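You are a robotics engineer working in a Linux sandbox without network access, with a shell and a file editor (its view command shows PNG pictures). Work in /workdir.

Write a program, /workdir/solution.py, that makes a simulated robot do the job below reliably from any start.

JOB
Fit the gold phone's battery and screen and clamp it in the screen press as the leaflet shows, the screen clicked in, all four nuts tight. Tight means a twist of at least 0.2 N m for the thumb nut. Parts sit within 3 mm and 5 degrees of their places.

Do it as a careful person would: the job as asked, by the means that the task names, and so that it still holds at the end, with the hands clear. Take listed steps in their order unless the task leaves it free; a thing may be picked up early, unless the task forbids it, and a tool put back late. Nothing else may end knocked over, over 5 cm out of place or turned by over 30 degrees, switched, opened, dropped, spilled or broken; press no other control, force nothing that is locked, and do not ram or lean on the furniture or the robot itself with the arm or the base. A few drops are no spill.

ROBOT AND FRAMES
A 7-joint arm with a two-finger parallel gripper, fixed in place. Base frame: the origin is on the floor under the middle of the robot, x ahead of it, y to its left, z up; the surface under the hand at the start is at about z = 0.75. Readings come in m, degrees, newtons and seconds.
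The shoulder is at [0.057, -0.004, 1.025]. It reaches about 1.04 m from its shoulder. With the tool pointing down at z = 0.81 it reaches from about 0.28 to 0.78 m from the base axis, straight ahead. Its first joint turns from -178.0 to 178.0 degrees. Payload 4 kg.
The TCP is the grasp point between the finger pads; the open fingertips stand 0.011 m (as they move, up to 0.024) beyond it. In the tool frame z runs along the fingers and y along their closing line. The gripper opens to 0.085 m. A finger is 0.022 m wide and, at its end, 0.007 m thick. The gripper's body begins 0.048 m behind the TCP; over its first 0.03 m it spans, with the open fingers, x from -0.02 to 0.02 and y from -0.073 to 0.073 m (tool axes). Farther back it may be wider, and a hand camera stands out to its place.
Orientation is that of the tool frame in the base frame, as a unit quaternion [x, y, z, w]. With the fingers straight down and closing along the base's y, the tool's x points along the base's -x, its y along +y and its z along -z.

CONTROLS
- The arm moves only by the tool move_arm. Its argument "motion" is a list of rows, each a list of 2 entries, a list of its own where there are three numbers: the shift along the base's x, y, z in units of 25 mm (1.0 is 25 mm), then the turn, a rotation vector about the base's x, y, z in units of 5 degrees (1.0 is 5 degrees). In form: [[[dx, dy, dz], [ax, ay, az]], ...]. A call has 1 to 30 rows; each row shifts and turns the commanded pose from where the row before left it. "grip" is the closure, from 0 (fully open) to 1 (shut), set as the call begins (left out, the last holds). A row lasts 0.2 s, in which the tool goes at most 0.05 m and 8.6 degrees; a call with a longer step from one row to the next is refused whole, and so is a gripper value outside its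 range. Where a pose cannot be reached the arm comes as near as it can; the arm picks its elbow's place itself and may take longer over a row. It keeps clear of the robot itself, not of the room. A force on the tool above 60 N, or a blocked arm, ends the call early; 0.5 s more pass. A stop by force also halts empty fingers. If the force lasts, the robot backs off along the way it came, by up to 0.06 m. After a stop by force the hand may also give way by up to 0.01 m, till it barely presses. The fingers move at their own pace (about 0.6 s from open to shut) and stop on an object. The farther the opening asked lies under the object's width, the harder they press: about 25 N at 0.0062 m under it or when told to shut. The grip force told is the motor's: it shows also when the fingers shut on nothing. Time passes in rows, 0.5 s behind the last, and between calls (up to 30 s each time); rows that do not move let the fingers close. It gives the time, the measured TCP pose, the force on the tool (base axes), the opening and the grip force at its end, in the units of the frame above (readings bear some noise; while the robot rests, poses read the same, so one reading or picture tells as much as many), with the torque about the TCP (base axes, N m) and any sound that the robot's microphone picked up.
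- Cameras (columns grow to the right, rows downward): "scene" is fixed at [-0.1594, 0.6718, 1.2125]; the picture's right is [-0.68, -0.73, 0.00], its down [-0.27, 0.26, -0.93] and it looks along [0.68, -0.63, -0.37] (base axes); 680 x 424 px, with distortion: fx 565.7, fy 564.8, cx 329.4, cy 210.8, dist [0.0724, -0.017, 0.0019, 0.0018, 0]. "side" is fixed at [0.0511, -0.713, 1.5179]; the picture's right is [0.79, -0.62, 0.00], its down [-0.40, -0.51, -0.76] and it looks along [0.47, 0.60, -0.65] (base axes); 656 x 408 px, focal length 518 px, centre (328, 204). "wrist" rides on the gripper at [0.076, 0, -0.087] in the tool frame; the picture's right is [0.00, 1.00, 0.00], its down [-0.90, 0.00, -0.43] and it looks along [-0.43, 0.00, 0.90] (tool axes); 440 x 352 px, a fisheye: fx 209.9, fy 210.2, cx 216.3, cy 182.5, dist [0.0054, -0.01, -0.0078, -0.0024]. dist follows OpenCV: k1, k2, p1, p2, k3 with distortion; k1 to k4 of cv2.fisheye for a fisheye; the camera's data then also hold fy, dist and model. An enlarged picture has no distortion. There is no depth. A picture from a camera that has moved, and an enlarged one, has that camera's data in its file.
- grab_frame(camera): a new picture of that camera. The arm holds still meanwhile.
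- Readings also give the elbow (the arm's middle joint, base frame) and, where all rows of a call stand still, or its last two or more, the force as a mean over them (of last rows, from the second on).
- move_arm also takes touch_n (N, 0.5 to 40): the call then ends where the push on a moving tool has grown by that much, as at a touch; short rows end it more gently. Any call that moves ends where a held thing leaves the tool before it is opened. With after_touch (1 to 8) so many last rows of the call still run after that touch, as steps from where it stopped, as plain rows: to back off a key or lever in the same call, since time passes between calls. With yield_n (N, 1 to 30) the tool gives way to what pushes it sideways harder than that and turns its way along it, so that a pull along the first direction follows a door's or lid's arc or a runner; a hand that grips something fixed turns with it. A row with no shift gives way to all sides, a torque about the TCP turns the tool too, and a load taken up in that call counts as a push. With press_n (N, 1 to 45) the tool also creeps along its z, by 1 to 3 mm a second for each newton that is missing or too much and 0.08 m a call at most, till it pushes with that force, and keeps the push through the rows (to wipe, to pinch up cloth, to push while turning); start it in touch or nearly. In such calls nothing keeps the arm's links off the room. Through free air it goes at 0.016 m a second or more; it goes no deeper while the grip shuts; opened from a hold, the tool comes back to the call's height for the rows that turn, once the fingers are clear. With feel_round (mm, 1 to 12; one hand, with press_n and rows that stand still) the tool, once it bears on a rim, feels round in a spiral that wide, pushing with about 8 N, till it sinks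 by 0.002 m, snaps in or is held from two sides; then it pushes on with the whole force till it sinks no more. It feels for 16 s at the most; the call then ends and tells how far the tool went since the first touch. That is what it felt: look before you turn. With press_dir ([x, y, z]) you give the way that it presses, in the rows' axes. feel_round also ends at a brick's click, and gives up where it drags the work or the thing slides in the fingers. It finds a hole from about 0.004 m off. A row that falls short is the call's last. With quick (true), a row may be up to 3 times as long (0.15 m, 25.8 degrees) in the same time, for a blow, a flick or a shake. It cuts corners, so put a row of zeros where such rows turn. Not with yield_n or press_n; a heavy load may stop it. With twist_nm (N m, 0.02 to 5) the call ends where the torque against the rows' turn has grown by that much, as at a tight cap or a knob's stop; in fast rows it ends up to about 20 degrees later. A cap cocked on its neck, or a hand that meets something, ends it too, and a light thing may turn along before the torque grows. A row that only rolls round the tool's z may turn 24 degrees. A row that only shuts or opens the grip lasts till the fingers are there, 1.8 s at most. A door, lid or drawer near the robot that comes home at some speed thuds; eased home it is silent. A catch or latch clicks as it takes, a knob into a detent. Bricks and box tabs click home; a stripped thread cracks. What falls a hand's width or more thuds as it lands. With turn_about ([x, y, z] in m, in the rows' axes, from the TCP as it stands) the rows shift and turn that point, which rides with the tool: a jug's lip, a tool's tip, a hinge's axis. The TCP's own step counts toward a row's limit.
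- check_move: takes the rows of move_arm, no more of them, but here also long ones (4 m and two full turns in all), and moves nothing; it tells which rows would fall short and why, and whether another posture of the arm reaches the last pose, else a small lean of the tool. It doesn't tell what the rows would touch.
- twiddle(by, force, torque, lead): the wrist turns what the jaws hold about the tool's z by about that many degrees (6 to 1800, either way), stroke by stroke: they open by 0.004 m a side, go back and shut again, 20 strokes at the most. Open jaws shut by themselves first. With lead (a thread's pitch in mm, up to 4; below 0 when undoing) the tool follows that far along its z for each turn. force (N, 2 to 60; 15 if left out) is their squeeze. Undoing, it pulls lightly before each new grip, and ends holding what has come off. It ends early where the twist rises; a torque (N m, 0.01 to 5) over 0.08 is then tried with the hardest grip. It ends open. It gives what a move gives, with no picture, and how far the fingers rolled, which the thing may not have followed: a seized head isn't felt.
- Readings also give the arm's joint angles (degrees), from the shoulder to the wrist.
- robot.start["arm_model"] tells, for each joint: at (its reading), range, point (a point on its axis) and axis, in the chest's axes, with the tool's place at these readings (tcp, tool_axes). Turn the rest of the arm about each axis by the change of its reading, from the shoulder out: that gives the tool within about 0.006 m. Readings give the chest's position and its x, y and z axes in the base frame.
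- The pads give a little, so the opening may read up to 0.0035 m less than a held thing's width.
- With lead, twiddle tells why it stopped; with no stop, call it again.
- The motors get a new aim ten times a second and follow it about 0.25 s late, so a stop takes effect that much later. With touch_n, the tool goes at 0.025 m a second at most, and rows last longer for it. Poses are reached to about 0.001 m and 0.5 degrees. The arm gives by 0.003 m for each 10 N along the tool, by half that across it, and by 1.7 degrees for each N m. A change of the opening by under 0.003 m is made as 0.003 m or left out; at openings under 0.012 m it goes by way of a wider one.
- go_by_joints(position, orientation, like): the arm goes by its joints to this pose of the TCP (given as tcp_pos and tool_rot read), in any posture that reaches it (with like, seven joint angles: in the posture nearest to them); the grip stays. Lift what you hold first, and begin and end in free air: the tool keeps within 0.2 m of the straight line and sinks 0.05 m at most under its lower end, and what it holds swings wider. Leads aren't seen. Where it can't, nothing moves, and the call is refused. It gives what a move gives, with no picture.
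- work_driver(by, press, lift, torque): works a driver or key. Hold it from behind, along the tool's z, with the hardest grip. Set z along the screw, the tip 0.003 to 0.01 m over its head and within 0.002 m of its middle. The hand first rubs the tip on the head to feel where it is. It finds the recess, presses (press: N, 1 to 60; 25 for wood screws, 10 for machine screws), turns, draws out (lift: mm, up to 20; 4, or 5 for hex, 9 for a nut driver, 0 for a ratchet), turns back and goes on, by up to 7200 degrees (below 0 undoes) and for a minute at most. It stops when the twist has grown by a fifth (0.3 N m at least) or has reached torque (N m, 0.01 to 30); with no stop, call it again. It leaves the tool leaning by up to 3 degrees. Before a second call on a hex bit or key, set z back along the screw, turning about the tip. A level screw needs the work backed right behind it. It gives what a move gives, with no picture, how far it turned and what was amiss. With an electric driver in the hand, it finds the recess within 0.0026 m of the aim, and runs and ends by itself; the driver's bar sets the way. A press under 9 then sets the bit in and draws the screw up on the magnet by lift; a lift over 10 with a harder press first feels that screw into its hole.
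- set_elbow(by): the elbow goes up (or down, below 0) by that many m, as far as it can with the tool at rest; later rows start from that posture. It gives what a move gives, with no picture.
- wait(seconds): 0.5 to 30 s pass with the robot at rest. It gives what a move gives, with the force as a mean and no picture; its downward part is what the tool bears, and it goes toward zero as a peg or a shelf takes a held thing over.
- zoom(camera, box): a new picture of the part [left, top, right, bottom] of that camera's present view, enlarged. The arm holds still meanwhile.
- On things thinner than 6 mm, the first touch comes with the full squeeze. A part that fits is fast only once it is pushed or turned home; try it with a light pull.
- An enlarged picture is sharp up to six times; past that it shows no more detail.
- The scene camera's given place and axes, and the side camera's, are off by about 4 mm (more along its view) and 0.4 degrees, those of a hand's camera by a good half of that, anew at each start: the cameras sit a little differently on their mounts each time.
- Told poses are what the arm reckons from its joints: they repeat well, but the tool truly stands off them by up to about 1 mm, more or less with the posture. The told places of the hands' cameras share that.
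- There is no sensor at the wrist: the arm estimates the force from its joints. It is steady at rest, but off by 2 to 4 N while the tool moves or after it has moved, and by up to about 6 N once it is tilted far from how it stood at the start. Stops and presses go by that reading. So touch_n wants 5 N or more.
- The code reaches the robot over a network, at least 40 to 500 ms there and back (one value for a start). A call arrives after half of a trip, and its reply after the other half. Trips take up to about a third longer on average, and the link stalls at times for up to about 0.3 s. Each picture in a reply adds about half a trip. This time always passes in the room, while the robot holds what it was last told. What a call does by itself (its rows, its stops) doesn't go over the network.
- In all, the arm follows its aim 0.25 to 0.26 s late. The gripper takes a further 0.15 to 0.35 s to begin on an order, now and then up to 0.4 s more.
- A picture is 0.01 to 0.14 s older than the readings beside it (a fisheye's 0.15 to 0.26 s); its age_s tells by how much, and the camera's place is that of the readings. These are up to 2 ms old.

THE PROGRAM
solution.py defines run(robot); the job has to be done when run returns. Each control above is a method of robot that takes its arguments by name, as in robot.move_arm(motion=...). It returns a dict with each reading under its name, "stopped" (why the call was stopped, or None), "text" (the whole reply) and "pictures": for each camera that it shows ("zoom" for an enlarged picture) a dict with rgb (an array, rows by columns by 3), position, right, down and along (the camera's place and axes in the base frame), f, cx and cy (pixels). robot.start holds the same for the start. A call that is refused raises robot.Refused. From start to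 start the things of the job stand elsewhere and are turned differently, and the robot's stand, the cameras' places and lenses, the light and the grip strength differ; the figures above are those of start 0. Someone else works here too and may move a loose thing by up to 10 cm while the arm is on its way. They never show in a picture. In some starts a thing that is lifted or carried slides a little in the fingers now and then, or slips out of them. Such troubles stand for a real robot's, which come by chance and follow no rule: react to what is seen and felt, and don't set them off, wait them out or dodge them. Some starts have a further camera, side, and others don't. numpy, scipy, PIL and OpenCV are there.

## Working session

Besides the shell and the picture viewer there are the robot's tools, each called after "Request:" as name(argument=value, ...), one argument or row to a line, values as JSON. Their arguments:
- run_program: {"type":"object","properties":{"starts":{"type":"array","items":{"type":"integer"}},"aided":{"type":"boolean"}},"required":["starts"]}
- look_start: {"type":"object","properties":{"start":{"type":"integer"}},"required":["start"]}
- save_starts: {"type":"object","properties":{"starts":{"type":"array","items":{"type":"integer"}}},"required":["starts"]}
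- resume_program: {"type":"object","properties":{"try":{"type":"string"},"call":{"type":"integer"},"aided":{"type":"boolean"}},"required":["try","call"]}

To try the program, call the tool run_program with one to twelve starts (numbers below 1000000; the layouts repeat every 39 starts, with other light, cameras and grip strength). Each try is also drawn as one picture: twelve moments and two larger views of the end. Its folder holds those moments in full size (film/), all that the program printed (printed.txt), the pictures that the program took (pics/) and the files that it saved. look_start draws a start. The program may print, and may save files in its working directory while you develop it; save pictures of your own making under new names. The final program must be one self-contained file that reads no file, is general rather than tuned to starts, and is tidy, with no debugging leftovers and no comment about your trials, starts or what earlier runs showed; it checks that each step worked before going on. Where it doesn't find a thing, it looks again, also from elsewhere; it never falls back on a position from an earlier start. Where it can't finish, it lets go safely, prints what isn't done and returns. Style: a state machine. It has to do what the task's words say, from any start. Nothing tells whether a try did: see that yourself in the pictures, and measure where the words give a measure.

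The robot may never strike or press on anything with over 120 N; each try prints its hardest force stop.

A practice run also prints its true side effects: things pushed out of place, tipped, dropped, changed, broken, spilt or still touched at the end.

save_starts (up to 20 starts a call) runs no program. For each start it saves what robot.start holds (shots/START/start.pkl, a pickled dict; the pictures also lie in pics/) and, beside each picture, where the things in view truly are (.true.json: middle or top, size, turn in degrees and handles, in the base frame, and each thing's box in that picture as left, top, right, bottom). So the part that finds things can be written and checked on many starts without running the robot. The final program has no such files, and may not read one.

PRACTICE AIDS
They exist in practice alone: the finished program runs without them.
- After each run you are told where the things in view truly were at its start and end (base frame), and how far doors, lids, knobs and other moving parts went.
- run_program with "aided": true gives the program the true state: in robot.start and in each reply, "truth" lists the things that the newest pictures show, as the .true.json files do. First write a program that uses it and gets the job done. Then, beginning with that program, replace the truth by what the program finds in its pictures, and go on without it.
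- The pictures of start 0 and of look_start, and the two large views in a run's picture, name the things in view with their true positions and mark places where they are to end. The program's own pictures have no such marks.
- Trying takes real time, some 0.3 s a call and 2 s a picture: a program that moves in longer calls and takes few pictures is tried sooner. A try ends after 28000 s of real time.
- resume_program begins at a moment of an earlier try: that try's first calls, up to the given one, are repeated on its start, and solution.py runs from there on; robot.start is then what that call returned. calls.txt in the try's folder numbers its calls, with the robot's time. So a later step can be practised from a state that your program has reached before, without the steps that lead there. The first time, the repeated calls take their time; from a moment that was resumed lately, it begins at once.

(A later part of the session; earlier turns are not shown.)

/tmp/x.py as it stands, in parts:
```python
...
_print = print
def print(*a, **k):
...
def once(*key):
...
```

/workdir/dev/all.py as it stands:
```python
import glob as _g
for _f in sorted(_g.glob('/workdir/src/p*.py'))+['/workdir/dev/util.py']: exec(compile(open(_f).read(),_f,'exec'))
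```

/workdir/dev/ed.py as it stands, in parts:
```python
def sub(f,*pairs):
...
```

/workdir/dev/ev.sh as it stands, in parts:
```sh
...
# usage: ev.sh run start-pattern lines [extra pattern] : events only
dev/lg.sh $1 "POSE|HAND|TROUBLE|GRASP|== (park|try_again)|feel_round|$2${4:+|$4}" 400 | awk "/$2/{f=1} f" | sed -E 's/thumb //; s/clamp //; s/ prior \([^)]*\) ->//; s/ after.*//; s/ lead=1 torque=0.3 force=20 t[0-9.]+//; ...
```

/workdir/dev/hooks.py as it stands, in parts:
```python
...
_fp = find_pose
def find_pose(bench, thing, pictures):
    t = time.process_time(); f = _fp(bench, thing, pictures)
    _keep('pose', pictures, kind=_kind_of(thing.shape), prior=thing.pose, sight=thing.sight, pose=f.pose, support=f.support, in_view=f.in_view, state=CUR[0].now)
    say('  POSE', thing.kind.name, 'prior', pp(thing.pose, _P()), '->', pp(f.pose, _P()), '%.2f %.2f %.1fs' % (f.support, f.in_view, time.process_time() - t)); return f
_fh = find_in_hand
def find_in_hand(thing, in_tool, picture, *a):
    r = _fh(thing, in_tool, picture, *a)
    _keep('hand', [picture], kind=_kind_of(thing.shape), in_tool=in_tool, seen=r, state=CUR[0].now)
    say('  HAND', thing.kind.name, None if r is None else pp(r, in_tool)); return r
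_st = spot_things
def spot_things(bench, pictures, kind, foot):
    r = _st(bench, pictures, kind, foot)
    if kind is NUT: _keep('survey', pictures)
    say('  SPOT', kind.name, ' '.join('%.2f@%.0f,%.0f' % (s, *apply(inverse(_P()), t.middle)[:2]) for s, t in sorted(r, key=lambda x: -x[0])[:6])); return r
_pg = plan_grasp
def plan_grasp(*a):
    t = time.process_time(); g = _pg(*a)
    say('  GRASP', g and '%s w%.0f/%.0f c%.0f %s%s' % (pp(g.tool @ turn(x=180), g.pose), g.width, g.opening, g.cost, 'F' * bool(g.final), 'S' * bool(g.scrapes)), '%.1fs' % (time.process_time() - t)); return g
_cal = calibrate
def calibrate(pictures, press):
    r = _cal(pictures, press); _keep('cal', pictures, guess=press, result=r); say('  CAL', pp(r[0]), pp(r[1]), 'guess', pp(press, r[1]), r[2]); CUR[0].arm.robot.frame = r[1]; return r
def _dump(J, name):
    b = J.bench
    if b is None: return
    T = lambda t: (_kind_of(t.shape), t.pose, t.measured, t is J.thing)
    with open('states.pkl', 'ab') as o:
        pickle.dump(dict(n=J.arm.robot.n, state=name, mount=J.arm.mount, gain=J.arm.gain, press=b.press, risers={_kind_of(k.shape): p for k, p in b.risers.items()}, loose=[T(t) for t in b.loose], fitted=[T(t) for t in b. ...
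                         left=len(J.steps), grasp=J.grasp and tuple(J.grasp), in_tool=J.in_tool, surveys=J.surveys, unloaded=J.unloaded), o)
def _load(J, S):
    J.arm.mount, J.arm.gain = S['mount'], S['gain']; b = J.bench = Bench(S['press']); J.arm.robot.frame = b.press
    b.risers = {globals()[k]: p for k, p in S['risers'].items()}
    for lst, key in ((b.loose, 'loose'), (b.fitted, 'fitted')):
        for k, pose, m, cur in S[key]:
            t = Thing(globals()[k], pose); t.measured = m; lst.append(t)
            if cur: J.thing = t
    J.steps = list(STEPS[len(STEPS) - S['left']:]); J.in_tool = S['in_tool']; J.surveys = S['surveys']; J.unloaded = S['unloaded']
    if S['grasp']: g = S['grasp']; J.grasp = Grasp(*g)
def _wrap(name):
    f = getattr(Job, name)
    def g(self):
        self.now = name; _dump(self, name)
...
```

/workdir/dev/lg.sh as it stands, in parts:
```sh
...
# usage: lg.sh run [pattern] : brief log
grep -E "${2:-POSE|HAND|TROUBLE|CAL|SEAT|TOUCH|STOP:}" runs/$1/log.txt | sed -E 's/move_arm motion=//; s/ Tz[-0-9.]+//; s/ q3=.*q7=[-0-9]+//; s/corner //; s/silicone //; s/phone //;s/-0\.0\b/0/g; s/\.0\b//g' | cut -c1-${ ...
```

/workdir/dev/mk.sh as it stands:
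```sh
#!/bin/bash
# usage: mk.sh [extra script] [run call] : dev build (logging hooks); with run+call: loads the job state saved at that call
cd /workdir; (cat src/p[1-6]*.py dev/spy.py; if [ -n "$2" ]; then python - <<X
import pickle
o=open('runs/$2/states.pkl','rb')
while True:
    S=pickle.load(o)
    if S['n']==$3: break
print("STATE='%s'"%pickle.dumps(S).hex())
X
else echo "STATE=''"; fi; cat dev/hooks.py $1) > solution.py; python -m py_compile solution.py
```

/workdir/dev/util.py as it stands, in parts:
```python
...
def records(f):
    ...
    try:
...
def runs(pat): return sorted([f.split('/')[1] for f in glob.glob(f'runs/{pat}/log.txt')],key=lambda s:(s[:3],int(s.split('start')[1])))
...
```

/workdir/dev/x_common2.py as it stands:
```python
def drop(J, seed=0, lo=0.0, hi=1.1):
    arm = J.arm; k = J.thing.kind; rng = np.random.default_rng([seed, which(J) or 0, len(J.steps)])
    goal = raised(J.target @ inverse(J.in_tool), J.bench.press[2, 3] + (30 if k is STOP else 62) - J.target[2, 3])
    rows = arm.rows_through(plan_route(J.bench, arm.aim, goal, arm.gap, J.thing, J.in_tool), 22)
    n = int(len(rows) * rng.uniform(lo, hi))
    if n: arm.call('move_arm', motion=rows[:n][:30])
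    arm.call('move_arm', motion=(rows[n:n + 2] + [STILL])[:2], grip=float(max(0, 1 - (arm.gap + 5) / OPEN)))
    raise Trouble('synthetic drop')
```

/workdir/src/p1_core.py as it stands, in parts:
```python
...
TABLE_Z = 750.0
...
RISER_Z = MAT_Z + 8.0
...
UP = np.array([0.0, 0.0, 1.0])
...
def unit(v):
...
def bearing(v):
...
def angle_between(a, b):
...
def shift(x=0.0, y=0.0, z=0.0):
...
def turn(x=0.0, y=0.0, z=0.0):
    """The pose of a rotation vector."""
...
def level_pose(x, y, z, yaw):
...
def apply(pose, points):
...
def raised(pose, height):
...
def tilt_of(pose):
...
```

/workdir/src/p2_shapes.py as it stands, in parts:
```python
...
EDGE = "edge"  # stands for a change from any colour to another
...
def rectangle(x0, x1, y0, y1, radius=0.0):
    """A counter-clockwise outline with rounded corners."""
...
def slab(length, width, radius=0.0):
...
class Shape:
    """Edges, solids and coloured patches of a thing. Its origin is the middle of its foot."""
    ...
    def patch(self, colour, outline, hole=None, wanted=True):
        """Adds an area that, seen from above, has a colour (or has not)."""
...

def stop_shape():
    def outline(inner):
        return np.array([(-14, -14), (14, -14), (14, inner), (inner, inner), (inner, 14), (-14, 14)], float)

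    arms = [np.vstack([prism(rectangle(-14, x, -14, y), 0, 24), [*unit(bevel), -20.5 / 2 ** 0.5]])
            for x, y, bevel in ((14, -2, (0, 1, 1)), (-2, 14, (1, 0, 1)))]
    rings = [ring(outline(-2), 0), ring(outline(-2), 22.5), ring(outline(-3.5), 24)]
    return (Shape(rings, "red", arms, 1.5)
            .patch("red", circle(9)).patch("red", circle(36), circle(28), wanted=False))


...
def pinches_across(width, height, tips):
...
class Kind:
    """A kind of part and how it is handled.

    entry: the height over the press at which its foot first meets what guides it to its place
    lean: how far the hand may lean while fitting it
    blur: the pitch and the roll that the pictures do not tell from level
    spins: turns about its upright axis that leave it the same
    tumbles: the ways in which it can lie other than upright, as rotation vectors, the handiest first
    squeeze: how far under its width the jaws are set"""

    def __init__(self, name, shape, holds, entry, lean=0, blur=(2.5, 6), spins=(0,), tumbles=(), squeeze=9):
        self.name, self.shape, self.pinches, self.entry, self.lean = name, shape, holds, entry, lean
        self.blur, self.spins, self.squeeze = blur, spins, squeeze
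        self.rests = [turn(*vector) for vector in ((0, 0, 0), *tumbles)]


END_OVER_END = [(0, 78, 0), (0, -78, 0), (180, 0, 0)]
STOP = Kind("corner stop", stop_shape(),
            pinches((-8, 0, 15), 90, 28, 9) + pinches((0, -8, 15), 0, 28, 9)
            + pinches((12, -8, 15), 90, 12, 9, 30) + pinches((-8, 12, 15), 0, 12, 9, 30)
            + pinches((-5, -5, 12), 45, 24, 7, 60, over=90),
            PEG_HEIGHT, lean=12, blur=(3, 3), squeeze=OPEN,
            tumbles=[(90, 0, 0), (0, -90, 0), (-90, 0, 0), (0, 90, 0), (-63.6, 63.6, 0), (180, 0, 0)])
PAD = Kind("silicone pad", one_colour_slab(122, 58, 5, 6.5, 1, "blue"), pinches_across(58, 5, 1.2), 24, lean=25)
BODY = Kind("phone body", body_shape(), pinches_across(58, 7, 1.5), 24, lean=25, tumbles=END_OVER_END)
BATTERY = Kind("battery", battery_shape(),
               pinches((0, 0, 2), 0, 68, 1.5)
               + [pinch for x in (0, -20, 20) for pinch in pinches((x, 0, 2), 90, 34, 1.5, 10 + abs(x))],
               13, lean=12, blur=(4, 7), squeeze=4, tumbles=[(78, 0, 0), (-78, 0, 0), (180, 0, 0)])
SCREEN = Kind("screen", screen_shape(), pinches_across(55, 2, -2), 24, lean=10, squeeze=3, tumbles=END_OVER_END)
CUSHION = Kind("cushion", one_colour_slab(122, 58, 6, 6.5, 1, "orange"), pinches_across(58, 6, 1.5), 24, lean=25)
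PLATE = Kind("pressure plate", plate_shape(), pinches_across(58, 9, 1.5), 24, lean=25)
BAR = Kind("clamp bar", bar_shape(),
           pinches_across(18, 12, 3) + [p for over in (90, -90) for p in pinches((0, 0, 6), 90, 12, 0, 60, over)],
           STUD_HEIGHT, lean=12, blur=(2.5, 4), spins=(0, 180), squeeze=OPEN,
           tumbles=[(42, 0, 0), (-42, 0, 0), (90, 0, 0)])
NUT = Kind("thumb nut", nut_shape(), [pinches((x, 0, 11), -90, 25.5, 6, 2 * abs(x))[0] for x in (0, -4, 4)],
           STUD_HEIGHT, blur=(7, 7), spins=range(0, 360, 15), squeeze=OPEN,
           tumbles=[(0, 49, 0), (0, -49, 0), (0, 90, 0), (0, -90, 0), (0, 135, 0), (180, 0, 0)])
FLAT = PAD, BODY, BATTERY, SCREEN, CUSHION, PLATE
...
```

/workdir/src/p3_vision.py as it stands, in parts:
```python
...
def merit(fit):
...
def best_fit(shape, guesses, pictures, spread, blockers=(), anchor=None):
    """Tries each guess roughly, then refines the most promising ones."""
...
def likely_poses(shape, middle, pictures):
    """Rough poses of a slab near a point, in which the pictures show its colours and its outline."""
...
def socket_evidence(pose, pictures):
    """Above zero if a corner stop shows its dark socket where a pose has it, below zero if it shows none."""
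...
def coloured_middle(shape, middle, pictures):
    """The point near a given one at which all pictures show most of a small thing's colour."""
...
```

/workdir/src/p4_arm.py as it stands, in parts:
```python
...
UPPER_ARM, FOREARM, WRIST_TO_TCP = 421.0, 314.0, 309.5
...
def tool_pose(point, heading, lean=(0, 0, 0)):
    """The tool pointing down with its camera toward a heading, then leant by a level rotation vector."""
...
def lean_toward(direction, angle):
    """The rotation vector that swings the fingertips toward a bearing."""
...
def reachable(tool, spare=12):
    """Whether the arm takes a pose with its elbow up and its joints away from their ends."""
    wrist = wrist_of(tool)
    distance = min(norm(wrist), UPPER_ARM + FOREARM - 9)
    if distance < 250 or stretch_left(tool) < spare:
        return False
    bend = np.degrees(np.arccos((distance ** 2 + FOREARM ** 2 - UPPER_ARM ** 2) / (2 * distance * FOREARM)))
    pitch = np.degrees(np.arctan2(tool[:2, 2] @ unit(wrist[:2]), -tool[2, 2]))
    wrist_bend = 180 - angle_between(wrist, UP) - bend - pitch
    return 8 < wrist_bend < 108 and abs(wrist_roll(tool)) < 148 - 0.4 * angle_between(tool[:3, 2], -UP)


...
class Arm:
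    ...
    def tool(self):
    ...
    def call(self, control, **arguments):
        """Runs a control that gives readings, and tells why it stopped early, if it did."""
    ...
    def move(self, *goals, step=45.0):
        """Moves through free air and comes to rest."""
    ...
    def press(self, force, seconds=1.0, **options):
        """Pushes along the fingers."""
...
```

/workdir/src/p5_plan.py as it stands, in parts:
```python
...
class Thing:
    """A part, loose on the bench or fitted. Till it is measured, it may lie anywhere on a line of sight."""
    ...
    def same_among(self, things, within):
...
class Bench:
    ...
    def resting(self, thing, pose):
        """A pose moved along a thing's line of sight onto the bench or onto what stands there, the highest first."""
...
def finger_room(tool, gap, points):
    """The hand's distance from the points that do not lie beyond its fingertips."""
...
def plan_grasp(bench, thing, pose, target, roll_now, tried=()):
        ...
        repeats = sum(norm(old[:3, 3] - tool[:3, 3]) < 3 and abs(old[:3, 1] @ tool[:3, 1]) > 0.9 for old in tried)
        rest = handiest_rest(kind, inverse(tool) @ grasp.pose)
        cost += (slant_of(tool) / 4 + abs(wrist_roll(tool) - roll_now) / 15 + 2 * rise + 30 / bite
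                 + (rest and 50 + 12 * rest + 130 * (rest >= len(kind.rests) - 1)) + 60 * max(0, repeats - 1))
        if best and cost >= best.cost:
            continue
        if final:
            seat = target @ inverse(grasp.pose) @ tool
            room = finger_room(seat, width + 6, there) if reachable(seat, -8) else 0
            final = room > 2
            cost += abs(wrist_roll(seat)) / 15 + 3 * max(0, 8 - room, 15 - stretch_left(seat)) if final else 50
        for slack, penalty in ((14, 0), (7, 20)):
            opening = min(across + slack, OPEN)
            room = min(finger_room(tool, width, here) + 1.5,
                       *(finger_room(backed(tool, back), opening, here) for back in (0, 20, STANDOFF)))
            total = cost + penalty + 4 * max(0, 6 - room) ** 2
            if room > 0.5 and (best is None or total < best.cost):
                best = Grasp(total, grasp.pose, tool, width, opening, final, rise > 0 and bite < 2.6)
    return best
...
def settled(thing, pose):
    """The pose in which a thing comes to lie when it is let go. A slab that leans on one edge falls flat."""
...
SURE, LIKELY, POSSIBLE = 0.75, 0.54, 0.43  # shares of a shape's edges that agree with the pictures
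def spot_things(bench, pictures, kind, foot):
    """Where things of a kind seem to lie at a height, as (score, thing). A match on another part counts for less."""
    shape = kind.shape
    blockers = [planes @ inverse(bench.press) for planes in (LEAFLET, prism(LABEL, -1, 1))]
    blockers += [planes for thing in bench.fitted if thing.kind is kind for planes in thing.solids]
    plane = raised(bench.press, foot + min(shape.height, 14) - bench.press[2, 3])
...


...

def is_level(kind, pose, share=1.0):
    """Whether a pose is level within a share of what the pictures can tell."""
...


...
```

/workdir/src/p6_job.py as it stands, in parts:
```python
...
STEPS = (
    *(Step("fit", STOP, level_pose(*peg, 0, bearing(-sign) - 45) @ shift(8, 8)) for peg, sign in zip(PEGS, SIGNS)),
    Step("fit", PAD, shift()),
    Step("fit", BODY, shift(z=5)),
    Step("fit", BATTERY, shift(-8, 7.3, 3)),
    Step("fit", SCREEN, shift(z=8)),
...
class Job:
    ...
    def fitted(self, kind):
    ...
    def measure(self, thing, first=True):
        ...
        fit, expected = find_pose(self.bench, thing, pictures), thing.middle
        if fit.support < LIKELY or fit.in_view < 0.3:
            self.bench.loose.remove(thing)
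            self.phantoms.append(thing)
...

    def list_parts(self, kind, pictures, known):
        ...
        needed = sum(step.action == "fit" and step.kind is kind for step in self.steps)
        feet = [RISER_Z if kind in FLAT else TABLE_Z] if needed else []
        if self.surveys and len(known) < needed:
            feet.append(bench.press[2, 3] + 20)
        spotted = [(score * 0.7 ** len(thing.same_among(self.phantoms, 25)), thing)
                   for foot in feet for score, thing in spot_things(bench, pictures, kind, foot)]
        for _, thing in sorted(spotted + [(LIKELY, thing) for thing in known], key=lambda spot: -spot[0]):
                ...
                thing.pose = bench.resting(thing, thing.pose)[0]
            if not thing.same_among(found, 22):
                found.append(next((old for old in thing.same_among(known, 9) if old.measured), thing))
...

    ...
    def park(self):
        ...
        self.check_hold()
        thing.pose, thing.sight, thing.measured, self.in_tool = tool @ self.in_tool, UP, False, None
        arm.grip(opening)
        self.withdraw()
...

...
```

```bash
cd /workdir && grep -v -E ' (wait|zoom|grab_frame) ' runs/020_start16/log.txt | grep -B8 -A8 -m1 'out of reach' | cut -c1-260; tail -5 runs/020_start16/log.txt | cut -c1-250; cat dev/spy.py
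```

```text
  GRASP (-14.1 0.0 -13.9|180.0 54.0 0.0) w58/72 c270  0.4s
#378 move_arm motion=4 t696.5 (146.9 -10.9 60.2|-0.1 -42.2 -0.1) F[-0.2, 0.8, -1.4] Tz-0.04 g58.0/26.1 q3=-54 q7=101  
#379 move_arm motion=6 touch_n=7 t698.5 (147.1 -10.8 30.0|0.0 -42.3 -0.1) F[1.2, 1.5, 0.6] Tz0.13 g58.0/26.3 q3=-53 q7=102  
#380 move_arm motion=15 touch_n=6 t701.4 (146.4 -11.4 21.0|0.1 -42.2 -0.2) F[0.5, 1.8, 2.4] Tz0.09 g58.0/26.4 q3=-53 q7=102 STOP:stopped in row 10: TOUCH 
#381 move_arm motion=1 grip=0.18 t702.8 (146.3 -11.4 21.1|0.1 -42.2 -0.2) F[0.4, 1.7, 1.6] Tz0.09 g69.9/0.0 q3=-53 q7=102  
#382 move_arm motion=6 t704.8 (129.8 -10.6 90.0|-0.1 -42.2 -0.1) F[1.9, -0.2, 0.1] Tz0.1 g70.4/0.0 q3=-56 q7=101  
== inspect fit phone body [5] after #382
#383 move_arm motion=1 grip=0.0 t706.3 (129.8 -10.6 89.8|0.1 -42.2 -0.2) F[1.9, -0.2, 0.1] Tz0.09 g85.1/0.0 q3=-56 q7=101  
#384 set_elbow by=0.3 t708.8 (129.8 -10.8 89.7|0.1 -42.3 -0.2) F[1.3, -0.6, 0.9] Tz0.04 g85.1/0.0 q3=-15 q7=130  ['out of reach, approached as far as the arm can: row 1']
#385 move_arm motion=7 t711.2 (204.6 -19.0 77.4|0.1 0.1 4.2) F[0.1, 0.7, -0.4] Tz0.1 g85.1/0.0 q3=3 q7=93  
#388 move_arm motion=17 t717.3 (208.0 -3.9 77.0|0.2 0.1 -115.7) F[0.4, -0.1, -0.2] Tz-0.03 g85.1/0.1 q3=36 q7=-5  
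  POSE phone body prior (210.0 -12.0 4.0|180.0 0.0 0.0) -> (209.3 -12.5 -2.5|0.0 0.0 -1.1) 0.88 1.00 0.9s
== plan fit phone body [5] after #391
  GRASP (0.0 0.0 20.9|-0.0 0.0 180.0) w58/72 c14 F 0.1s
== pick fit phone body [5] after #391
#392 move_arm motion=1 grip=0.15 t722.9 (208.0 -4.1 77.3|0.2 0.1 -115.6) F[0.5, -0.2, -0.2] Tz-0.03 g72.5/0.0 q3=36 q7=-4  
#393 move_arm motion=10 t725.7 (210.4 -12.8 59.6|0.2 0.0 178.9) F[-0.6, 0.2, -0.2] Tz-0.02 g72.5/0.0 q3=51 q7=-59  
#721 move_arm motion=4 t1311.4 (-41.0 -78.8 234.1|-1.8 1.3 -29.5) F[0.1, -0.4, 0.5] Tz0.04 g85.1/0.1 q3=-90 q7=115  ['out of reach, approached as far as the arm can: row 1 (row 1: joint 1 at its end (1 is at the shoulder); short by 0.005 m and 0.0 de
!! TROUBLE in recover a pose was out of reach
== give_up fit screen [7] after #721
#722 move_arm motion=9 t1312.6 (-38.8 -77.7 248.2|-2.3 1.5 -29.5) F[-0.6, -1.2, -0.5] Tz0.04 g85.1/0.1 q3=-90 q7=114  ['out of reach, approached as far as the arm can: row 2 (row 2: joint 1 at its end (1 is at the shoulder); short by 0.016 m and 0.0 
END cpu 171.340965011

# ---- dev only
import pickle, time, sys, traceback, warnings; warnings.filterwarnings("ignore", "Gimbal")
np.set_printoptions(precision=2, suppress=True, linewidth=200)
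LOG = []
def say(*a):
    with open('log.txt', 'a') as f: print(*a, file=f)
def pp(pose, frame=None):
    if frame is not None: pose = inverse(frame) @ pose
    e = Rotation.from_matrix(pose[:3, :3]).as_euler('xyz', degrees=True)
    return '(%.1f %.1f %.1f|%.1f %.1f %.1f)' % (*pose[:3, 3], *e)
class Spy:
    def __init__(s, robot): s.r = robot; s.start = robot.start; s.Refused = robot.Refused; s.n = 0; s.frame = None; s.bias = 0
    def __getattr__(s, name):
        def f(**k):
            s.n += 1
            try: r = getattr(s.r, name)(**k)
            except s.Refused as e:
                say(f'#{s.n} {name} REFUSED {e}'); raise
            for p in r.get('pictures', {}).values(): p['n'] = s.n
            s.truth = r.get('truth')
            with open('replies.pkl', 'ab') as o:
                pickle.dump((name, k, {**r, 'pictures': {c: {a: b for a, b in p.items() if a != 'rgb'} for c, p in r.get('pictures', {}).items()}}), o)
            a = {x: (len(y) if x == 'motion' else np.round(y, 2).tolist() if not isinstance(y, str) else y) for x, y in k.items() if x not in ('position', 'orientation', 'like')}
            t = f'#{s.n} {name} ' + ' '.join(f'{x}={y}' for x, y in a.items())
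            if 'tcp_pos' in r:
                tool = shift(*np.array(r['tcp_pos']) * 1000 - s.bias); tool[:3, :3] = Rotation.from_quat(r['tool_rot']).as_matrix()
                extra = [x for x in r['text'].split('\n') if not x.startswith(('clock', 'tcp_pos', 'tool_rot', 'wrist_', 'finger_gap', 'gripper_force', 'joint', 'elbow', 'chest', 'mean force', 'stopped in'))]
                t += f" t{r['clock']} {pp(tool @ turn(x=180), s.frame)} F{r['wrist_force']} Tz{r['wrist_torque'][2]} g{r['finger_gap']*1000:.1f}/{r['gripper_force']} q3={r['joint angles'][2]:.0f} q7={r['joint angles'][6]:.0f} {'STOP:' + str(r['stopped']).split('; the comm')[0].replace('the force on the tool changed by as much as was asked', 'TOUCH') if r['stopped'] else ''} {extra or ''}"
            say(t)
            return r
        return f
_pi = Picture.__init__
def _pinit(self, data, *a, **k):
    _pi(self, data, *a, **k); self.n = data.get('n'); self.meta = {x: y for x, y in data.items() if x != 'rgb'}
Picture.__init__ = _pinit
def shape_name(sh): return [k for k, v in globals().items() if v is sh and k.isupper()][0]
def keep(tag, shape, fit, pics, arm, blockers=(), **k):
    with open('fits.pkl', 'ab') as o:
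        pickle.dump(dict(tag=tag, shape=shape_name(shape), pose=fit.pose, support=fit.support, in_view=fit.in_view, pics=[(p.meta, p.gap) for p in pics], mount=arm.mount, gain=arm.gain, blockers=list(blockers), press=arm.robot.frame, **k), o)
```

```bash
cd /workdir && python - <<'X'
exec(open('dev/all.py').read())
R=records('runs/020_start16/replies.pkl')
for i,(n,k,r) in enumerate(R):
    if 640<i+1<712 and n not in('wait','zoom','grab_frame'): print(i+1,n,len(k.get('motion',[])),np.round(r['tcp_pos'],2),np.round(r['joint angles']).astype(int),'REACH' if 'out of reach' in r['text'] else '')
import collections
for run in runs('019*')+runs('020*'):
    R=records(f'runs/{run}/replies.pkl'); Q=np.array([r['joint angles'] for n,k,r in R if 'joint angles' in r])
    print(run,np.abs(Q).max(0).round().astype(int),Q[:,1].min().round(),sum('out of reach' in r.get('text','') and n=='move_arm' for n,k,r in R))
X
```

```text
643 move_arm 1 [0.59 0.06 0.92] [-18  27 -33 108  35  28 -31] 
644 move_arm 7 [ 0.62 -0.15  0.89] [-30  48 -30  70  23  68 -17] 
648 move_arm 13 [ 0.6  -0.15  0.89] [-20  43  -8  74   6  64 -95] 
653 move_arm 1 [ 0.6  -0.15  0.89] [-20  43  -8  74   6  64 -95] 
654 move_arm 4 [ 0.6  -0.15  0.92] [-20  41  -7  70   5  69 -94] 
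655 move_arm 1 [ 0.6  -0.15  0.92] [-20  41  -7  70   5  69 -94] 
656 move_arm 16 [ 0.53 -0.14  0.92] [-38  22 -29 115  30  23 -28] 
660 move_arm 8 [ 0.61 -0.4   0.92] [-49  42 -24  78  26  40 -18] 
664 move_arm 8 [ 0.34 -0.39  0.92] [-72  19 -21 118  20  20 -19] 
668 move_arm 7 [ 0.31 -0.12  0.93] [-74  -5 -42 137  -8  32  11] 
672 move_arm 9 [0.31 0.1  0.93] [-50 -11 -60 138 -22  35  28] 
675 move_arm 8 [0.6  0.12 0.92] [-133  -37 -122  103  -58   43   51] 
679 move_arm 1 [0.6  0.12 0.92] [-133  -37 -122  103  -58   43   51] 
680 set_elbow 0 [0.6  0.12 0.92] [-167  -26 -174  104  -10   26   12] REACH
681 move_arm 9 [ 0.6  -0.23  0.88] [-175  -67  -98   67  -66   92   39] 
684 move_arm 16 [ 0.61 -0.23  0.88] [-175  -70  -91   65  -72   97  119] REACH
686 move_arm 1 [ 0.61 -0.23  0.88] [-175  -70  -91   65  -72   97  119] 
687 move_arm 4 [ 0.61 -0.23  0.9 ] [-175  -69  -91   64  -71   98  118] REACH
690 move_arm 1 [ 0.61 -0.23  0.9 ] [-175  -69  -91   64  -71   98  118] 
691 move_arm 4 [ 0.61 -0.23  0.92] [-175  -70  -85   63  -74  103  119] REACH
693 move_arm 1 [ 0.61 -0.23  0.92] [-175  -70  -85   63  -74  103  119] 
694 move_arm 4 [ 0.61 -0.23  0.94] [-176  -66  -88   61  -70  102  117] REACH
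697 move_arm 1 [ 0.61 -0.23  0.94] [-176  -66  -88   61  -70  102  117] 
698 move_arm 4 [ 0.61 -0.22  0.95] [-175  -65  -90   61  -68  100  117] REACH
701 move_arm 1 [ 0.61 -0.22  0.95] [-175  -65  -90   61  -68  101  117] 
702 move_arm 4 [ 0.61 -0.22  0.96] [-176  -64  -90   59  -67  102  116] REACH
704 move_arm 1 [ 0.61 -0.22  0.96] [-176  -64  -90   59  -67  102  116] 
705 move_arm 4 [ 0.61 -0.22  0.97] [-175  -63  -90   59  -67  102  116] REACH
708 move_arm 1 [ 0.61 -0.22  0.97] [-175  -63  -90   59  -67  102  116] 
709 move_arm 4 [ 0.61 -0.22  0.98] [-175  -63  -90   58  -66  103  116] REACH
019_start1 [176  74 166 143  88 101 152] -68.0 7
019_start2 [102  80  62 141  57 104 154] -3.0 0
019_start3 [ 98  92  84 143  77  89 156] -10.0 0
019_start4 [ 82  72  68 142  63  99 158] -10.0 0
019_start5 [ 56  78  59 142  49  89 170] -3.0 0
019_start7 [ 56  82  60 130  56  94 172] -3.0 0
019_start8 [ 72  73  75 137  55  86 172] -4.0 0
019_start9 [ 57  72  57 138  45  90 175] -3.0 0
019_start10 [ 62  80  66 141  63 108 162] -10.0 0
019_start11 [ 90  75 119 143  61  90 142] -12.0 0
019_start13 [ 80  80  74 142  67 102 159] -3.0 0
019_start14 [ 58  73  66 143  54  87 171] -4.0 0
020_start1 [176  76 147 143  89  90 152] -69.0 9
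020_start3 [ 77  75  71 143  49  87 156] -13.0 0
020_start4 [ 61  78  43 142  48  95 142] -8.0 0
020_start6 [ 59  76  65 136  51  90 150] -3.0 0
020_start10 [ 71  63  59 137  53  82 162] -4.0 0
020_start11 [ 72  84  67 142  80  86 142] -11.0 0
020_start12 [170  79 164 143  67  85 135] -38.0 0
020_start13 [ 66  74  71 143  54  90 124] -4.0 0
020_start15 [ 84  74  67 142  51  98 135] -11.0 0
020_start16 [176  71 174 142  74 104 134] -70.0 12
020_start17 [ 47  74  44 137  39  90 146] -3.0 0
020_start18 [ 56  72  71 138  54  89 172] -4.0 0
```

```bash
cd /workdir && for s in 4 6 16; do echo "-- $s"; grep -E 'POSE corner|SPOT corner|TROUBLE|== locate' runs/020_start$s/log.txt | sed -E 's/corner //; s/ after.*//; s/ [0-9.]+s$//; s/\.0\b//g' | awk '/silicone/{exit} 1' | cut -c1-150; done
```

```text
-- 4
  SPOT stop 0.99@-76,116 0.98@346,216 0.98@84,196 0.96@-50,176 0.29@108,198 0.28@-52,120
== locate fit stop [0]
  POSE stop prior (-76 116 -14.1|0 0 0) -> (-72.1 122.6 -13.7|0 -0.2 31.8) 0.95 1.00
  POSE stop prior (59.5 -27.5 0|0 0 90) -> (59.8 -27.4 0|0.1 -0.1 89.9) 0.98 1.00
== locate fit stop [1]
  POSE stop prior (-50 176 -14.1|0 0 0) -> (-50.3 184.7 -13.9|0.3 -0.1 62.4) 0.97 1.00
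  POSE stop prior (-59.5 -27.5 0|0 0 0) -> (-59.2 -27.4 0.3|-0 0 0.7) 0.98 1.00
== locate fit stop [2]
  POSE stop prior (84 196 -14.1|0 0 0) -> (99.6 200.6 0.2|88.2 87.3 -91.6) 0.02 1.00
!! TROUBLE in inspect the stop is not seen where it was expected
  SPOT stop 0.99@96,134 0.99@346,216 0.32@120,136 0.24@92,110 0.22@322,216 0.08@352,192
  SPOT stop 0.99@60,-28 0.97@-60,-30 0.96@334,216 0.82@122,146 0.82@78,142 0.55@-68,-152
== locate fit stop [2]
  POSE stop prior (60.4 -28.2 18.9|0 0 0) -> (59.6 -27.5 -0.1|0.5 -0 90) 0.95 1.00
  POSE stop prior (59.5 27.5 0|0 0 -180) -> (59.6 27.7 0.3|0.1 0 179.9) 0.97 1.00
== locate fit stop [3]
  POSE stop prior (96 134 -14.1|0 0 0) -> (101 128.8 -13.2|0.1 -0.1 -100.5) 0.99 1.00
  POSE stop prior (-59.5 27.5 0|0 0 -90) -> (-59.3 27.2 0.4|-0.2 -0 -90) 0.94 1.00
-- 6
  SPOT stop 0.99@94,166 0.98@346,-132 0.97@6,134 0.95@322,-42 0.25@70,172 0.24@8,158
== locate fit stop [0]
  POSE stop prior (6 134 -14.5|0 0 -0) -> (11.6 139.3 -13.3|-0.1 1.4 -26) 0.90 1.00
  POSE stop prior (59.5 -27.5 0|0 0 90) -> (59.3 -27.2 0.8|0.2 -0.2 90.7) 0.96 1.00
== locate fit stop [1]
  POSE stop prior (94 166 -14.5|0 0 -0) -> (55.7 184 9.8|-73.4 81.2 165.9) 0.41 0.41
!! TROUBLE in inspect the stop is not seen where it was expected
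  SPOT stop 0.99@346,-132 0.99@38,166 0.95@320,-44 0.29@344,-44 0.26@14,170 0.24@370,-138
  SPOT stop 0.99@58,-28 0.97@332,-120 0.96@28,174 0.89@312,-46 0.57@-68,-152 0.49@316,0
== locate fit stop [1]
  POSE stop prior (58.5 -28.3 18.5|0 0 -0) -> (59.2 -27.6 0.3|1 0.3 90.6) 0.88 1.00
  POSE stop prior (-59.5 -27.5 0|0 0 -0) -> (-59.3 -27.3 0|0.1 0.1 -0.1) 0.95 1.00
== locate fit stop [2]
  POSE stop prior (38 166 -14.5|0 0 -0) -> (33.4 172.5 -14.2|0.2 -0.3 57.9) 0.96 1.00
  POSE stop prior (59.5 27.5 0|0 0 -180) -> (60 27.6 0.3|0.3 -0.3 179.8) 0.94 1.00
== locate fit stop [3]
  POSE stop prior (344.9 -131.2 -11.5|0 0 -0) -> (349.6 -125.3 -10.6|-0 -0.2 -10.5) 0.85 1.00
  POSE stop prior (15 120 -14.5|0 0 -60) -> (13.8 119.5 -14.1|0.2 0.7 -60.9) 0.95 1.00
  POSE stop prior (-59.5 27.5 0|0 0 -90) -> (-58.9 27.5 0.7|0 0.1 -91.1) 0.92 1.00
-- 16
  SPOT stop 0.97@204,208 0.96@6,138 0.95@178,160 0.95@52,108 0.29@154,162 0.17@228,202
== locate fit stop [0]
  POSE stop prior (6 138 -14.2|0 0 0) -> (1.3 132.6 -13.8|0.1 -0 -173.5) 0.96 1.00
  POSE stop prior (52 108 -14.2|0 0 0) -> (51.6 103.3 -13.6|0 -0 -119.3) 0.96 1.00
  POSE stop prior (59.5 -27.5 0|0 0 90) -> (59.3 -26.9 -0|0.2 -0.2 89.9) 0.94 1.00
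== locate fit stop [1]
  POSE stop prior (1.3 132.6 -14.2|0 0 -173.5) -> (14.1 133.9 2.6|-89.5 0.3 89.2) 0.00 1.00
!! TROUBLE in inspect the stop is not seen where it was expected
  SPOT stop 0.97@22,198 0.96@204,208 0.95@176,160 0.19@228,204 0.17@180,136 0.17@152,162
  SPOT stop 0.97@58,-28 0.92@210,210 0.91@16,200 0.89@184,168 0.53@-68,-152 0.33@-116,-144
== locate fit stop [1]
  POSE stop prior (58.4 -28.2 18.8|0 0 0) -> (59.3 -27.1 0|-0.1 -0 90) 0.99 1.00
  POSE stop prior (-59.5 -27.5 0|0 0 0) -> (-59.5 -27 0.2|0.2 0.6 -0.1) 0.96 1.00
== locate fit stop [2]
  POSE stop prior (22 198 -14.2|0 0 0) -> (18.1 192.2 -13.4|0.1 0.1 -159) 0.97 1.00
  POSE stop prior (59.5 27.5 0|0 0 -180) -> (59.1 28.1 0|0.1 -0.1 179.6) 0.89 1.00
== locate fit stop [3]
  POSE stop prior (204 208 -14.2|0 0 0) -> (209.9 211.6 -13.1|-0 -0.3 -5.6) 0.96 1.00
  POSE stop prior (-59.5 27.5 0|0 0 -90) -> (-59.4 27.5 -0|-0 -0.1 -90.1) 0.95 1.00
```

```bash
cd /workdir && export OMP_NUM_THREADS=1; cp -r src src_old5
python - <<'X'
exec(open('dev/ed.py').read())
sub('p2',
'''def stop_shape():''','''def back_of(shape, colour):
    """How a slab looks when it lies upside down: plain from end to end."""
    length, width, _ = shape.size
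    end = rectangle(length / 2 - 12, length / 2 - 3, 4 - width / 2, width / 2 - 4)
    return (Shape(np.split(shape.corners, 2), colour, fillet=shape.fillet).patch(colour, end).patch(colour, -end)
            .patch(EDGE, slab(length + 5, width + 5), slab(length - 3, width - 3))
            .patch(EDGE, slab(length - 16, width - 16), wanted=False))


def stop_shape():''',
'''    squeeze: how far under its width the jaws are set"""

    def __init__(self, name, shape, holds, entry, lean=0, blur=(2.5, 6), spins=(0,), tumbles=(), squeeze=9):''',
'''    squeeze: how far under its width the jaws are set
    back: the colour of its underside, if that looks unlike its top"""

    def __init__(self, name, shape, holds, entry, lean=0, blur=(2.5, 6), spins=(0,), tumbles=(), squeeze=9, back=None):''',
'''        self.rests = [turn(*vector)''','''        self.back = back and back_of(shape, back)
        self.rests = [turn(*vector)''',
'''lean=25, tumbles=END_OVER_END)''','''lean=25, tumbles=END_OVER_END, back="gold")''',
'''(-78, 0, 0), (180, 0, 0)])
SCREEN''','''(-78, 0, 0), (180, 0, 0)], back="slate")
SCREEN''',
'''24, lean=10, squeeze=3, tumbles=END_OVER_END)''','''
              24, lean=10, squeeze=3, tumbles=END_OVER_END, back="grey")''',
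'''pinches_across(55, 2, -2), 
''','''pinches_across(55, 2, -2),
''',
# arm
'''    bend = np.degrees(np.arccos((distance ** 2 + FOREARM ** 2 - UPPER_ARM ** 2) / (2 * distance * FOREARM)))
''','''    at_wrist, at_shoulder = (np.degrees(np.arccos((distance ** 2 + near ** 2 - far ** 2) / (2 * distance * near)))
                             for near, far in ((FOREARM, UPPER_ARM), (UPPER_ARM, FOREARM)))
''',
'''    wrist_bend = 180 - angle_between(wrist, UP) - bend - pitch
    return 8 < wrist_bend < 108 and abs(''','''    wrist_bend = 180 - angle_between(wrist, UP) - at_wrist - pitch
    return (angle_between(wrist, UP) - at_shoulder > 8 and 8 < wrist_bend < 108
            and abs(''',
'''< 148 - 0.4 * angle_between(tool[:3, 2], -UP)
''','''< 148 - 0.4 * angle_between(tool[:3, 2], -UP))
''',
# plan
'''finger_room(seat, width + 6, there)''','''finger_room(seat, width, there)''',
'''3 * max(0, 8 - room, 15''','''3 * max(0, 11 - room, 15''',
'''def spot_things(bench, pictures, kind, foot):''','''def spot_things(bench, pictures, kind, shape, foot):''',
'''    shape = kind.shape
    blockers = [planes @''','''    blockers = [planes @''',
('def find_pose(bench','def is_level('),
'''def find_pose(bench, thing, pictures):
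    """Fits a thing to close pictures, trying the ways in which it may lie near where it is believed to be."""
    kind, shape, blockers = thing.kind, thing.shape, bench.blockers(thing)

    def lying(middle, yaws, rests):
        return [level_pose(*middle, yaw) @ rest @ shift(*-shape.middle) for yaw in yaws for rest in rests]

    def flipped(pose, axis=(1, 0, 0)):
        return pose @ shift(z=shape.height) @ turn(*unit(axis) * 180)

    def search(guesses, side=shape, spread=(10, 10, 6, 8, 8, 20)):
        return best_fit(side, guesses, pictures, spread, blockers)

    def search_small():
        middle, yaws = coloured_middle(shape, thing.middle, pictures), np.arange(0, 360, 30 if kind is STOP else 45)
        fits = [search([thing.pose])]
        for rest in kind.rests:
            if kind is NUT or max(map(merit, fits)) < SURE:
                fits.append(search(lying(middle, yaws, [rest])))
        # A nut's collar hardly shows against its head, so that poses with the collar up get an allowance.
        fit = max(fits, key=lambda fit: merit(fit) + 0.1 * (kind is NUT and tilt_of(fit.pose) > 120))
        over = flipped(fit.pose, (1, 1, 0))
        if kind is STOP and socket_evidence(over, pictures) > socket_evidence(fit.pose, pictures):
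            return search([over])
        return fit

    def search_slab(side):
        guess = thing.pose if tilt_of(thing.pose) < 100 else flipped(thing.pose)
        fit = search([guess, *bench.resting(thing, guess)], side)
        if merit(fit) < SURE:
            fit = search([fit.pose, *likely_poses(side, thing.middle, pictures)], side)
        middle, yaws = apply(fit.pose, shape.middle), [bearing(fit.pose[:3, 0])]
        level, *tumbled = lying(middle, yaws, kind.rests)
        if kind is BAR:
            return search([fit.pose, level, *tumbled])
        fit = search([fit.pose, level], side)
        flat = search([raised(level, z) for z in (-3, 0, 3)], side, (3, 3, 3, 0.01, 0.01, 3))
        return flat if merit(flat) > merit(fit) - 0.05 else fit

    upright = search_small() if kind in (STOP, NUT) else search_slab(shape)
    if kind.back and upright.support < LIKELY:
        back = search_slab(kind.back)
        if merit(back) > SURE:
            return back._replace(pose=flipped(back.pose))
    return upright


''',
'''        feet = [RISER_Z if kind in FLAT else TABLE_Z] if needed else []
        if self.surveys and len(known) < needed:
            feet.append(bench.press[2, 3] + 20)
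''','''        looks = [(kind.shape, RISER_Z if kind in FLAT else TABLE_Z)] if needed else []
        if self.surveys and len(known) < needed:
            looks += [(kind.shape, bench.press[2, 3] + 20), *([(kind.back, RISER_Z)] if kind.back else [])]
''',
'''for foot in feet for score, thing in spot_things(bench, pictures, kind, foot)]''','''for look in looks for score, thing in spot_things(bench, pictures, kind, *look)]''',
'''            if not thing.same_among(found, 22):''','''            if not thing.same_among(found, 22) and not thing.same_among(bench.fitted, 10):''',
'''        if fit.support < LIKELY or fit.in_view < 0.3:
''','''        if fit.support < LIKELY or fit.in_view < 0.3 or Thing(thing.kind, fit.pose).same_among(self.bench.fitted, 4):
''',
'''        thing.pose, thing.sight, thing.measured, self.in_tool = tool @ self.in_tool, UP, False, None
''','''        thing.pose, thing.sight, thing.measured, self.in_tool = settled(thing, tool @ self.in_tool), UP, False, None
''')
X
sed -i 's/def spot_things(bench, pictures, kind, foot):/def spot_things(bench, pictures, kind, *a):/; s/r = _st(bench, pictures, kind, foot)/r = _st(bench, pictures, kind, *a)/' dev/hooks.py; cat dev/ed.py dev/v11.py; python dev/names.py; timeout 500 python dev/v9.py '020*' BODY,BATTERY,SCREEN | cut -c1-130
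```

```text
def sub(f,*pairs):
    import glob
    files=sorted(glob.glob('/workdir/src/p*.py'),key=lambda p:not p.split('/')[-1].startswith(f))
    for a,b in zip(pairs[::2],pairs[1::2]):
        for p in files:
            s=open(p).read(); key=a[0] if isinstance(a,tuple) else a
            if key not in s: continue
            if isinstance(a,tuple):
                i=s.index(a[0]); j=s.find(a[1],i) if a[1] else len(s)
                if j<0: print('FAILED end',repr(a[1][:60])); break
                s=s[:i]+b+s[j:]
            elif s.count(a)>1: print('FAILED many',repr(a[:60])); break
            else: s=s.replace(a,b)
            open(p,'w').write(s); break
        else: print('FAILED',repr(key[:70]))
# survey replay for a kind: score of true vs best false
exec(open('dev/all.py').read())
from multiprocessing import Pool
cv2.setNumThreads(1)
K=sys.argv[2]; R=[]
for run in runs(sys.argv[1]):
    F=fits(run); last=None; seen=set()
    for i,r in enumerate(F):
        if r['tag']!='survey': continue
        T=[t for _,_,rep in records(f'runs/{run}/replies.pkl')[r['n']-22:r['n']] for t in (lambda T:T['things'] if isinstance(T,dict) else T)(rep.get('truth') or []) if t['name']==TRUE[K] and 'centre' in t] if len(seen)<9 else []
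        if T and (key:=tuple(np.round(T[-1]['centre'],2))) not in seen: seen.add(key); r['c']=np.array(T[-1]['centre'])*1000; R.append(r)
def one(i):
    r=R[i]; b,_=bench_at(r); k=globals()[K]; b.loose=[t for t in b.loose if t.kind is not k]; P=pics(r)
    S=[s for foot in (RISER_Z,784) for s in spot_things(b,P,k,foot)]; near=lambda t:norm((t.middle-r['c'])[:2])<35
    f=max([s for s in S if not near(s[1])]+[(0,None)],key=lambda s:s[0])
    return f"s{r['run'][9:]}{apply(inverse(r['press']),r['c']).round().astype(int)}{max([s for s,t in S if near(t)]+[0]):.2f}/{f[0]:.2f}".replace('0.','.').replace('  ',' ').replace('  ',' ')
with Pool(2) as p: print(K,' '.join(p.map(one,range(len(R)),1)))
undefined ['refusal', 'trouble']
unused ['_', '__init__'] []
long [(1046, 121), (1421, 122), (1667, 122)]
Counter({'ok': 81, 'absent': 76}) mean 2.2s max 4s
```

```bash
cd /workdir && export OMP_NUM_THREADS=1; sed -i 's/S=\[s for foot in (RISER_Z,784) for s in spot_things(b,P,k,foot)\]/S=[s for look in [(k.shape,RISER_Z),(k.shape,784)]+[(k.back,RISER_Z)]*bool(k.back) for s in spot_things(b,P,k,*look)]/' dev/v11.py; timeout 280 python dev/v11.py '020*' BODY;  timeout 280 python dev/v11.py '019_start1' BATTERY; timeout 200 python dev/v9.py '019*' BODY,BATTERY,SCREEN bad | cut -c1-130
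```

```text
BODY s1[209 -11 1].59/.15 s1[245 149 -7].85/.14 s3[214 0 1].57/.19 s3[ -8 154 -10].71/.24 s4[208 -11 1].61/.19 s4[124 149 -8].80/.18 s6[211 -10 1].61/.12 s6[-30 135 -10].75/.20 s10[210 -11 1].52/.16 s11[219 0 1].65/.17 s11[ 37 135 -10].50/.15 s12[211 -11 1].54/.19 s12[-52 179 -10].71/.17 s13[211 -11 1].60/.17 s13[150 147 -7].84/.21 s15[208 -11 1].60/.15 s15[380 0 -8].63/.13 s16[209 -12 1].60/.14 s16[ 0 -1 9].00/.20 s16[ 53 132 -5].73/.17 s17[210 -12 1].53/.17 s18[211 -12 1].60/.22
BATTERY s1[210 -92 -1].76/.37 s1[ 65 83 -12].49/.36
Counter({'absent': 30, 'ok': 25, 'WRONG': 2}) mean 2.3s max 4s
019s1:958 BATTERY WRONG 0.65/0.5 (was 0.49) d156 dt119 prior104 true t180 [ 65.  83. -12.]
019s2:930 BATTERY WRONG 0.58/0.4 (was 0.24) d140 dt0 prior86 true t0 [209. -93.  -1.]
```

```bash
cd /workdir && export OMP_NUM_THREADS=1; cat dev/g1.py | head -30; (timeout 550 python dev/g1.py 0 10 > /tmp/a.txt & timeout 550 python dev/g1.py 10 20 > /tmp/b.txt; wait); cat /tmp/a.txt /tmp/b.txt | cut -c1-200 | head -40
```

```text
exec(open('dev/all.py').read())
NAMES={'silicone pad':PAD,'phone body':BODY,'slim battery':BATTERY,'pressure plate':PLATE,'rubber cushion':CUSHION,'phone screen':SCREEN,'corner stop':STOP,'thumb nut':NUT,'clamp bar':BAR}
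def bench_true(s):
    T,P=truth(s); b=Bench(P)
    for t in T:
        k=NAMES[t['name']]; th=Thing(k,level_pose(*np.array(t['centre'])*1000-k.shape.middle,t['yaw']+(90 if k is BAR else 180))); b.loose.append(th)
        if k in FLAT: th.pose[2,3]=RISER_Z; b.risers[k]=th.pose
    return b
def target_for(b,k):
    P=b.press
    if k is NUT: p=apply(P,(28,48,45)); return level_pose(*p,azimuth(p)+115)
    return raised(P,5*(k in(BATTERY,SCREEN)))@[s for s in STEPS if s.kind is k][0].place
if __name__=='__main__':
  for s in range(int(sys.argv[1]),int(sys.argv[2])):
    b=bench_true(s); out=[]; t0=time.time()
    for th in sorted(b.loose,key=lambda t:[x.kind for x in STEPS].index(t.kind)):
        g=plan_grasp(b,th,th.pose,target_for(b,th.kind),0)
        r=norm((th.middle-SHOULDER)[:2])
        if g is None: out.append(f'{th.kind.name} r{r:.0f} NONE')
        elif g.cost>55:
            txt=f'{th.kind.name.split()[-1]} r{r:.0f} c{g.cost:.0f}{"F" if g.final else ""}'
            if not g.final:
                try:
                    it=inverse(g.tool)@g.pose; t=plan_parking(b,th,it,g.width+12,raised(g.tool,40),target_for(b,th.kind)); g2=plan_grasp(b,th,t@it,target_for(b,th.kind),0); txt+='>%s'%(g2 and '%.0f%s'%(g2.cost,'F'*bool(g2.final)))
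                except Trouble: txt+=' NOPARK'
            out.append(txt)
        b.loose.remove(th)
    print(s,'%.0fs'%(time.time()-t0),' | '.join(out))
0 6s 
1 7s stop r564 c63F
2 14s bar r814 c161>9F | nut r748 c69>11F
3 13s bar r817 c78>8F | nut r522 c66F
4 13s bar r763 c121>8F
5 14s bar r791 c107>6F | nut r826 c83>10F
6 14s stop r816 c84>10F | bar r809 c160>9F
7 14s bar r876 c119>9F | nut r726 c61>10F
8 7s 
9 15s bar r776 c118>9F | nut r757 c87>10F
10 20s stop r714 c99>12F | bar r751 c82>24F | bar r827 c125>8F
11 20s stop r625 c74>13F | bar r737 c84>10F | bar r861 c91>8F
12 20s bar r783 c121>10F | bar r894 c198>8F
13 16s bar r773 c91>24F | nut r839 c136>11F | nut r750 c68>11F
14 7s 
15 13s bar r758 c91>8F
16 17s bar r605 c92>24F | nut r675 c72>11F
17 12s bar r850 c97>10F
18 7s 
19 8s nut r807 c94>11F
```

```bash
cd /workdir && cat > dev/x3.py <<'X'
CAP = 900
FLIP = {6: BATTERY, 4: BODY, 13: SCREEN, 1: SCREEN, 3: BATTERY}
def TRIAL(J, name, w):
    k = J.thing and J.thing.kind
    if w == 0 and name == 'survey':
        a = J.arm; goal = tool_pose((600, 120, 930), 10, lean_toward(10, 25)); home = tool_pose((450, 0, 1060), 0)
        a.move(home)
        for like in ([-167, -26, -174, 104, -10, 26, 12], [0, 15, 0, 100, 0, 65, 0]):
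            try: a.call("go_by_joints", position=(home[:3, 3] / 1000).tolist(), orientation=Rotation.from_matrix(home[:3, :3]).as_quat().tolist(), like=like); print(a.reading['joint angles'])
            except Trouble as e: _print(e)
        raise SystemExit
    if name == 'survey' and once('skip'):
        J.steps = [s for s in STEPS if s.kind is FLIP[w]][:1] + list(STEPS[9:])
        if FLIP[w] is not BODY: J.bench.fitted.append(Thing(BODY, J.bench.press))
        J.steps += list(STEPS[:5]) + [s for s in STEPS[5:8] if s.kind is not FLIP[w]]
    if k is FLIP.get(w) and name == 'plan' and once('flip'):
        J.thing.pose = J.thing.pose @ shift(z=k.shape.height) @ turn(x=180); J.attempts = 6
    if name == 'carry': print('carry'); raise SystemExit
X
cat dev/x_common.py dev/x_common2.py dev/x3.py > /tmp/x.py; dev/mk.sh /tmp/x.py
```

```text
(no output)
```

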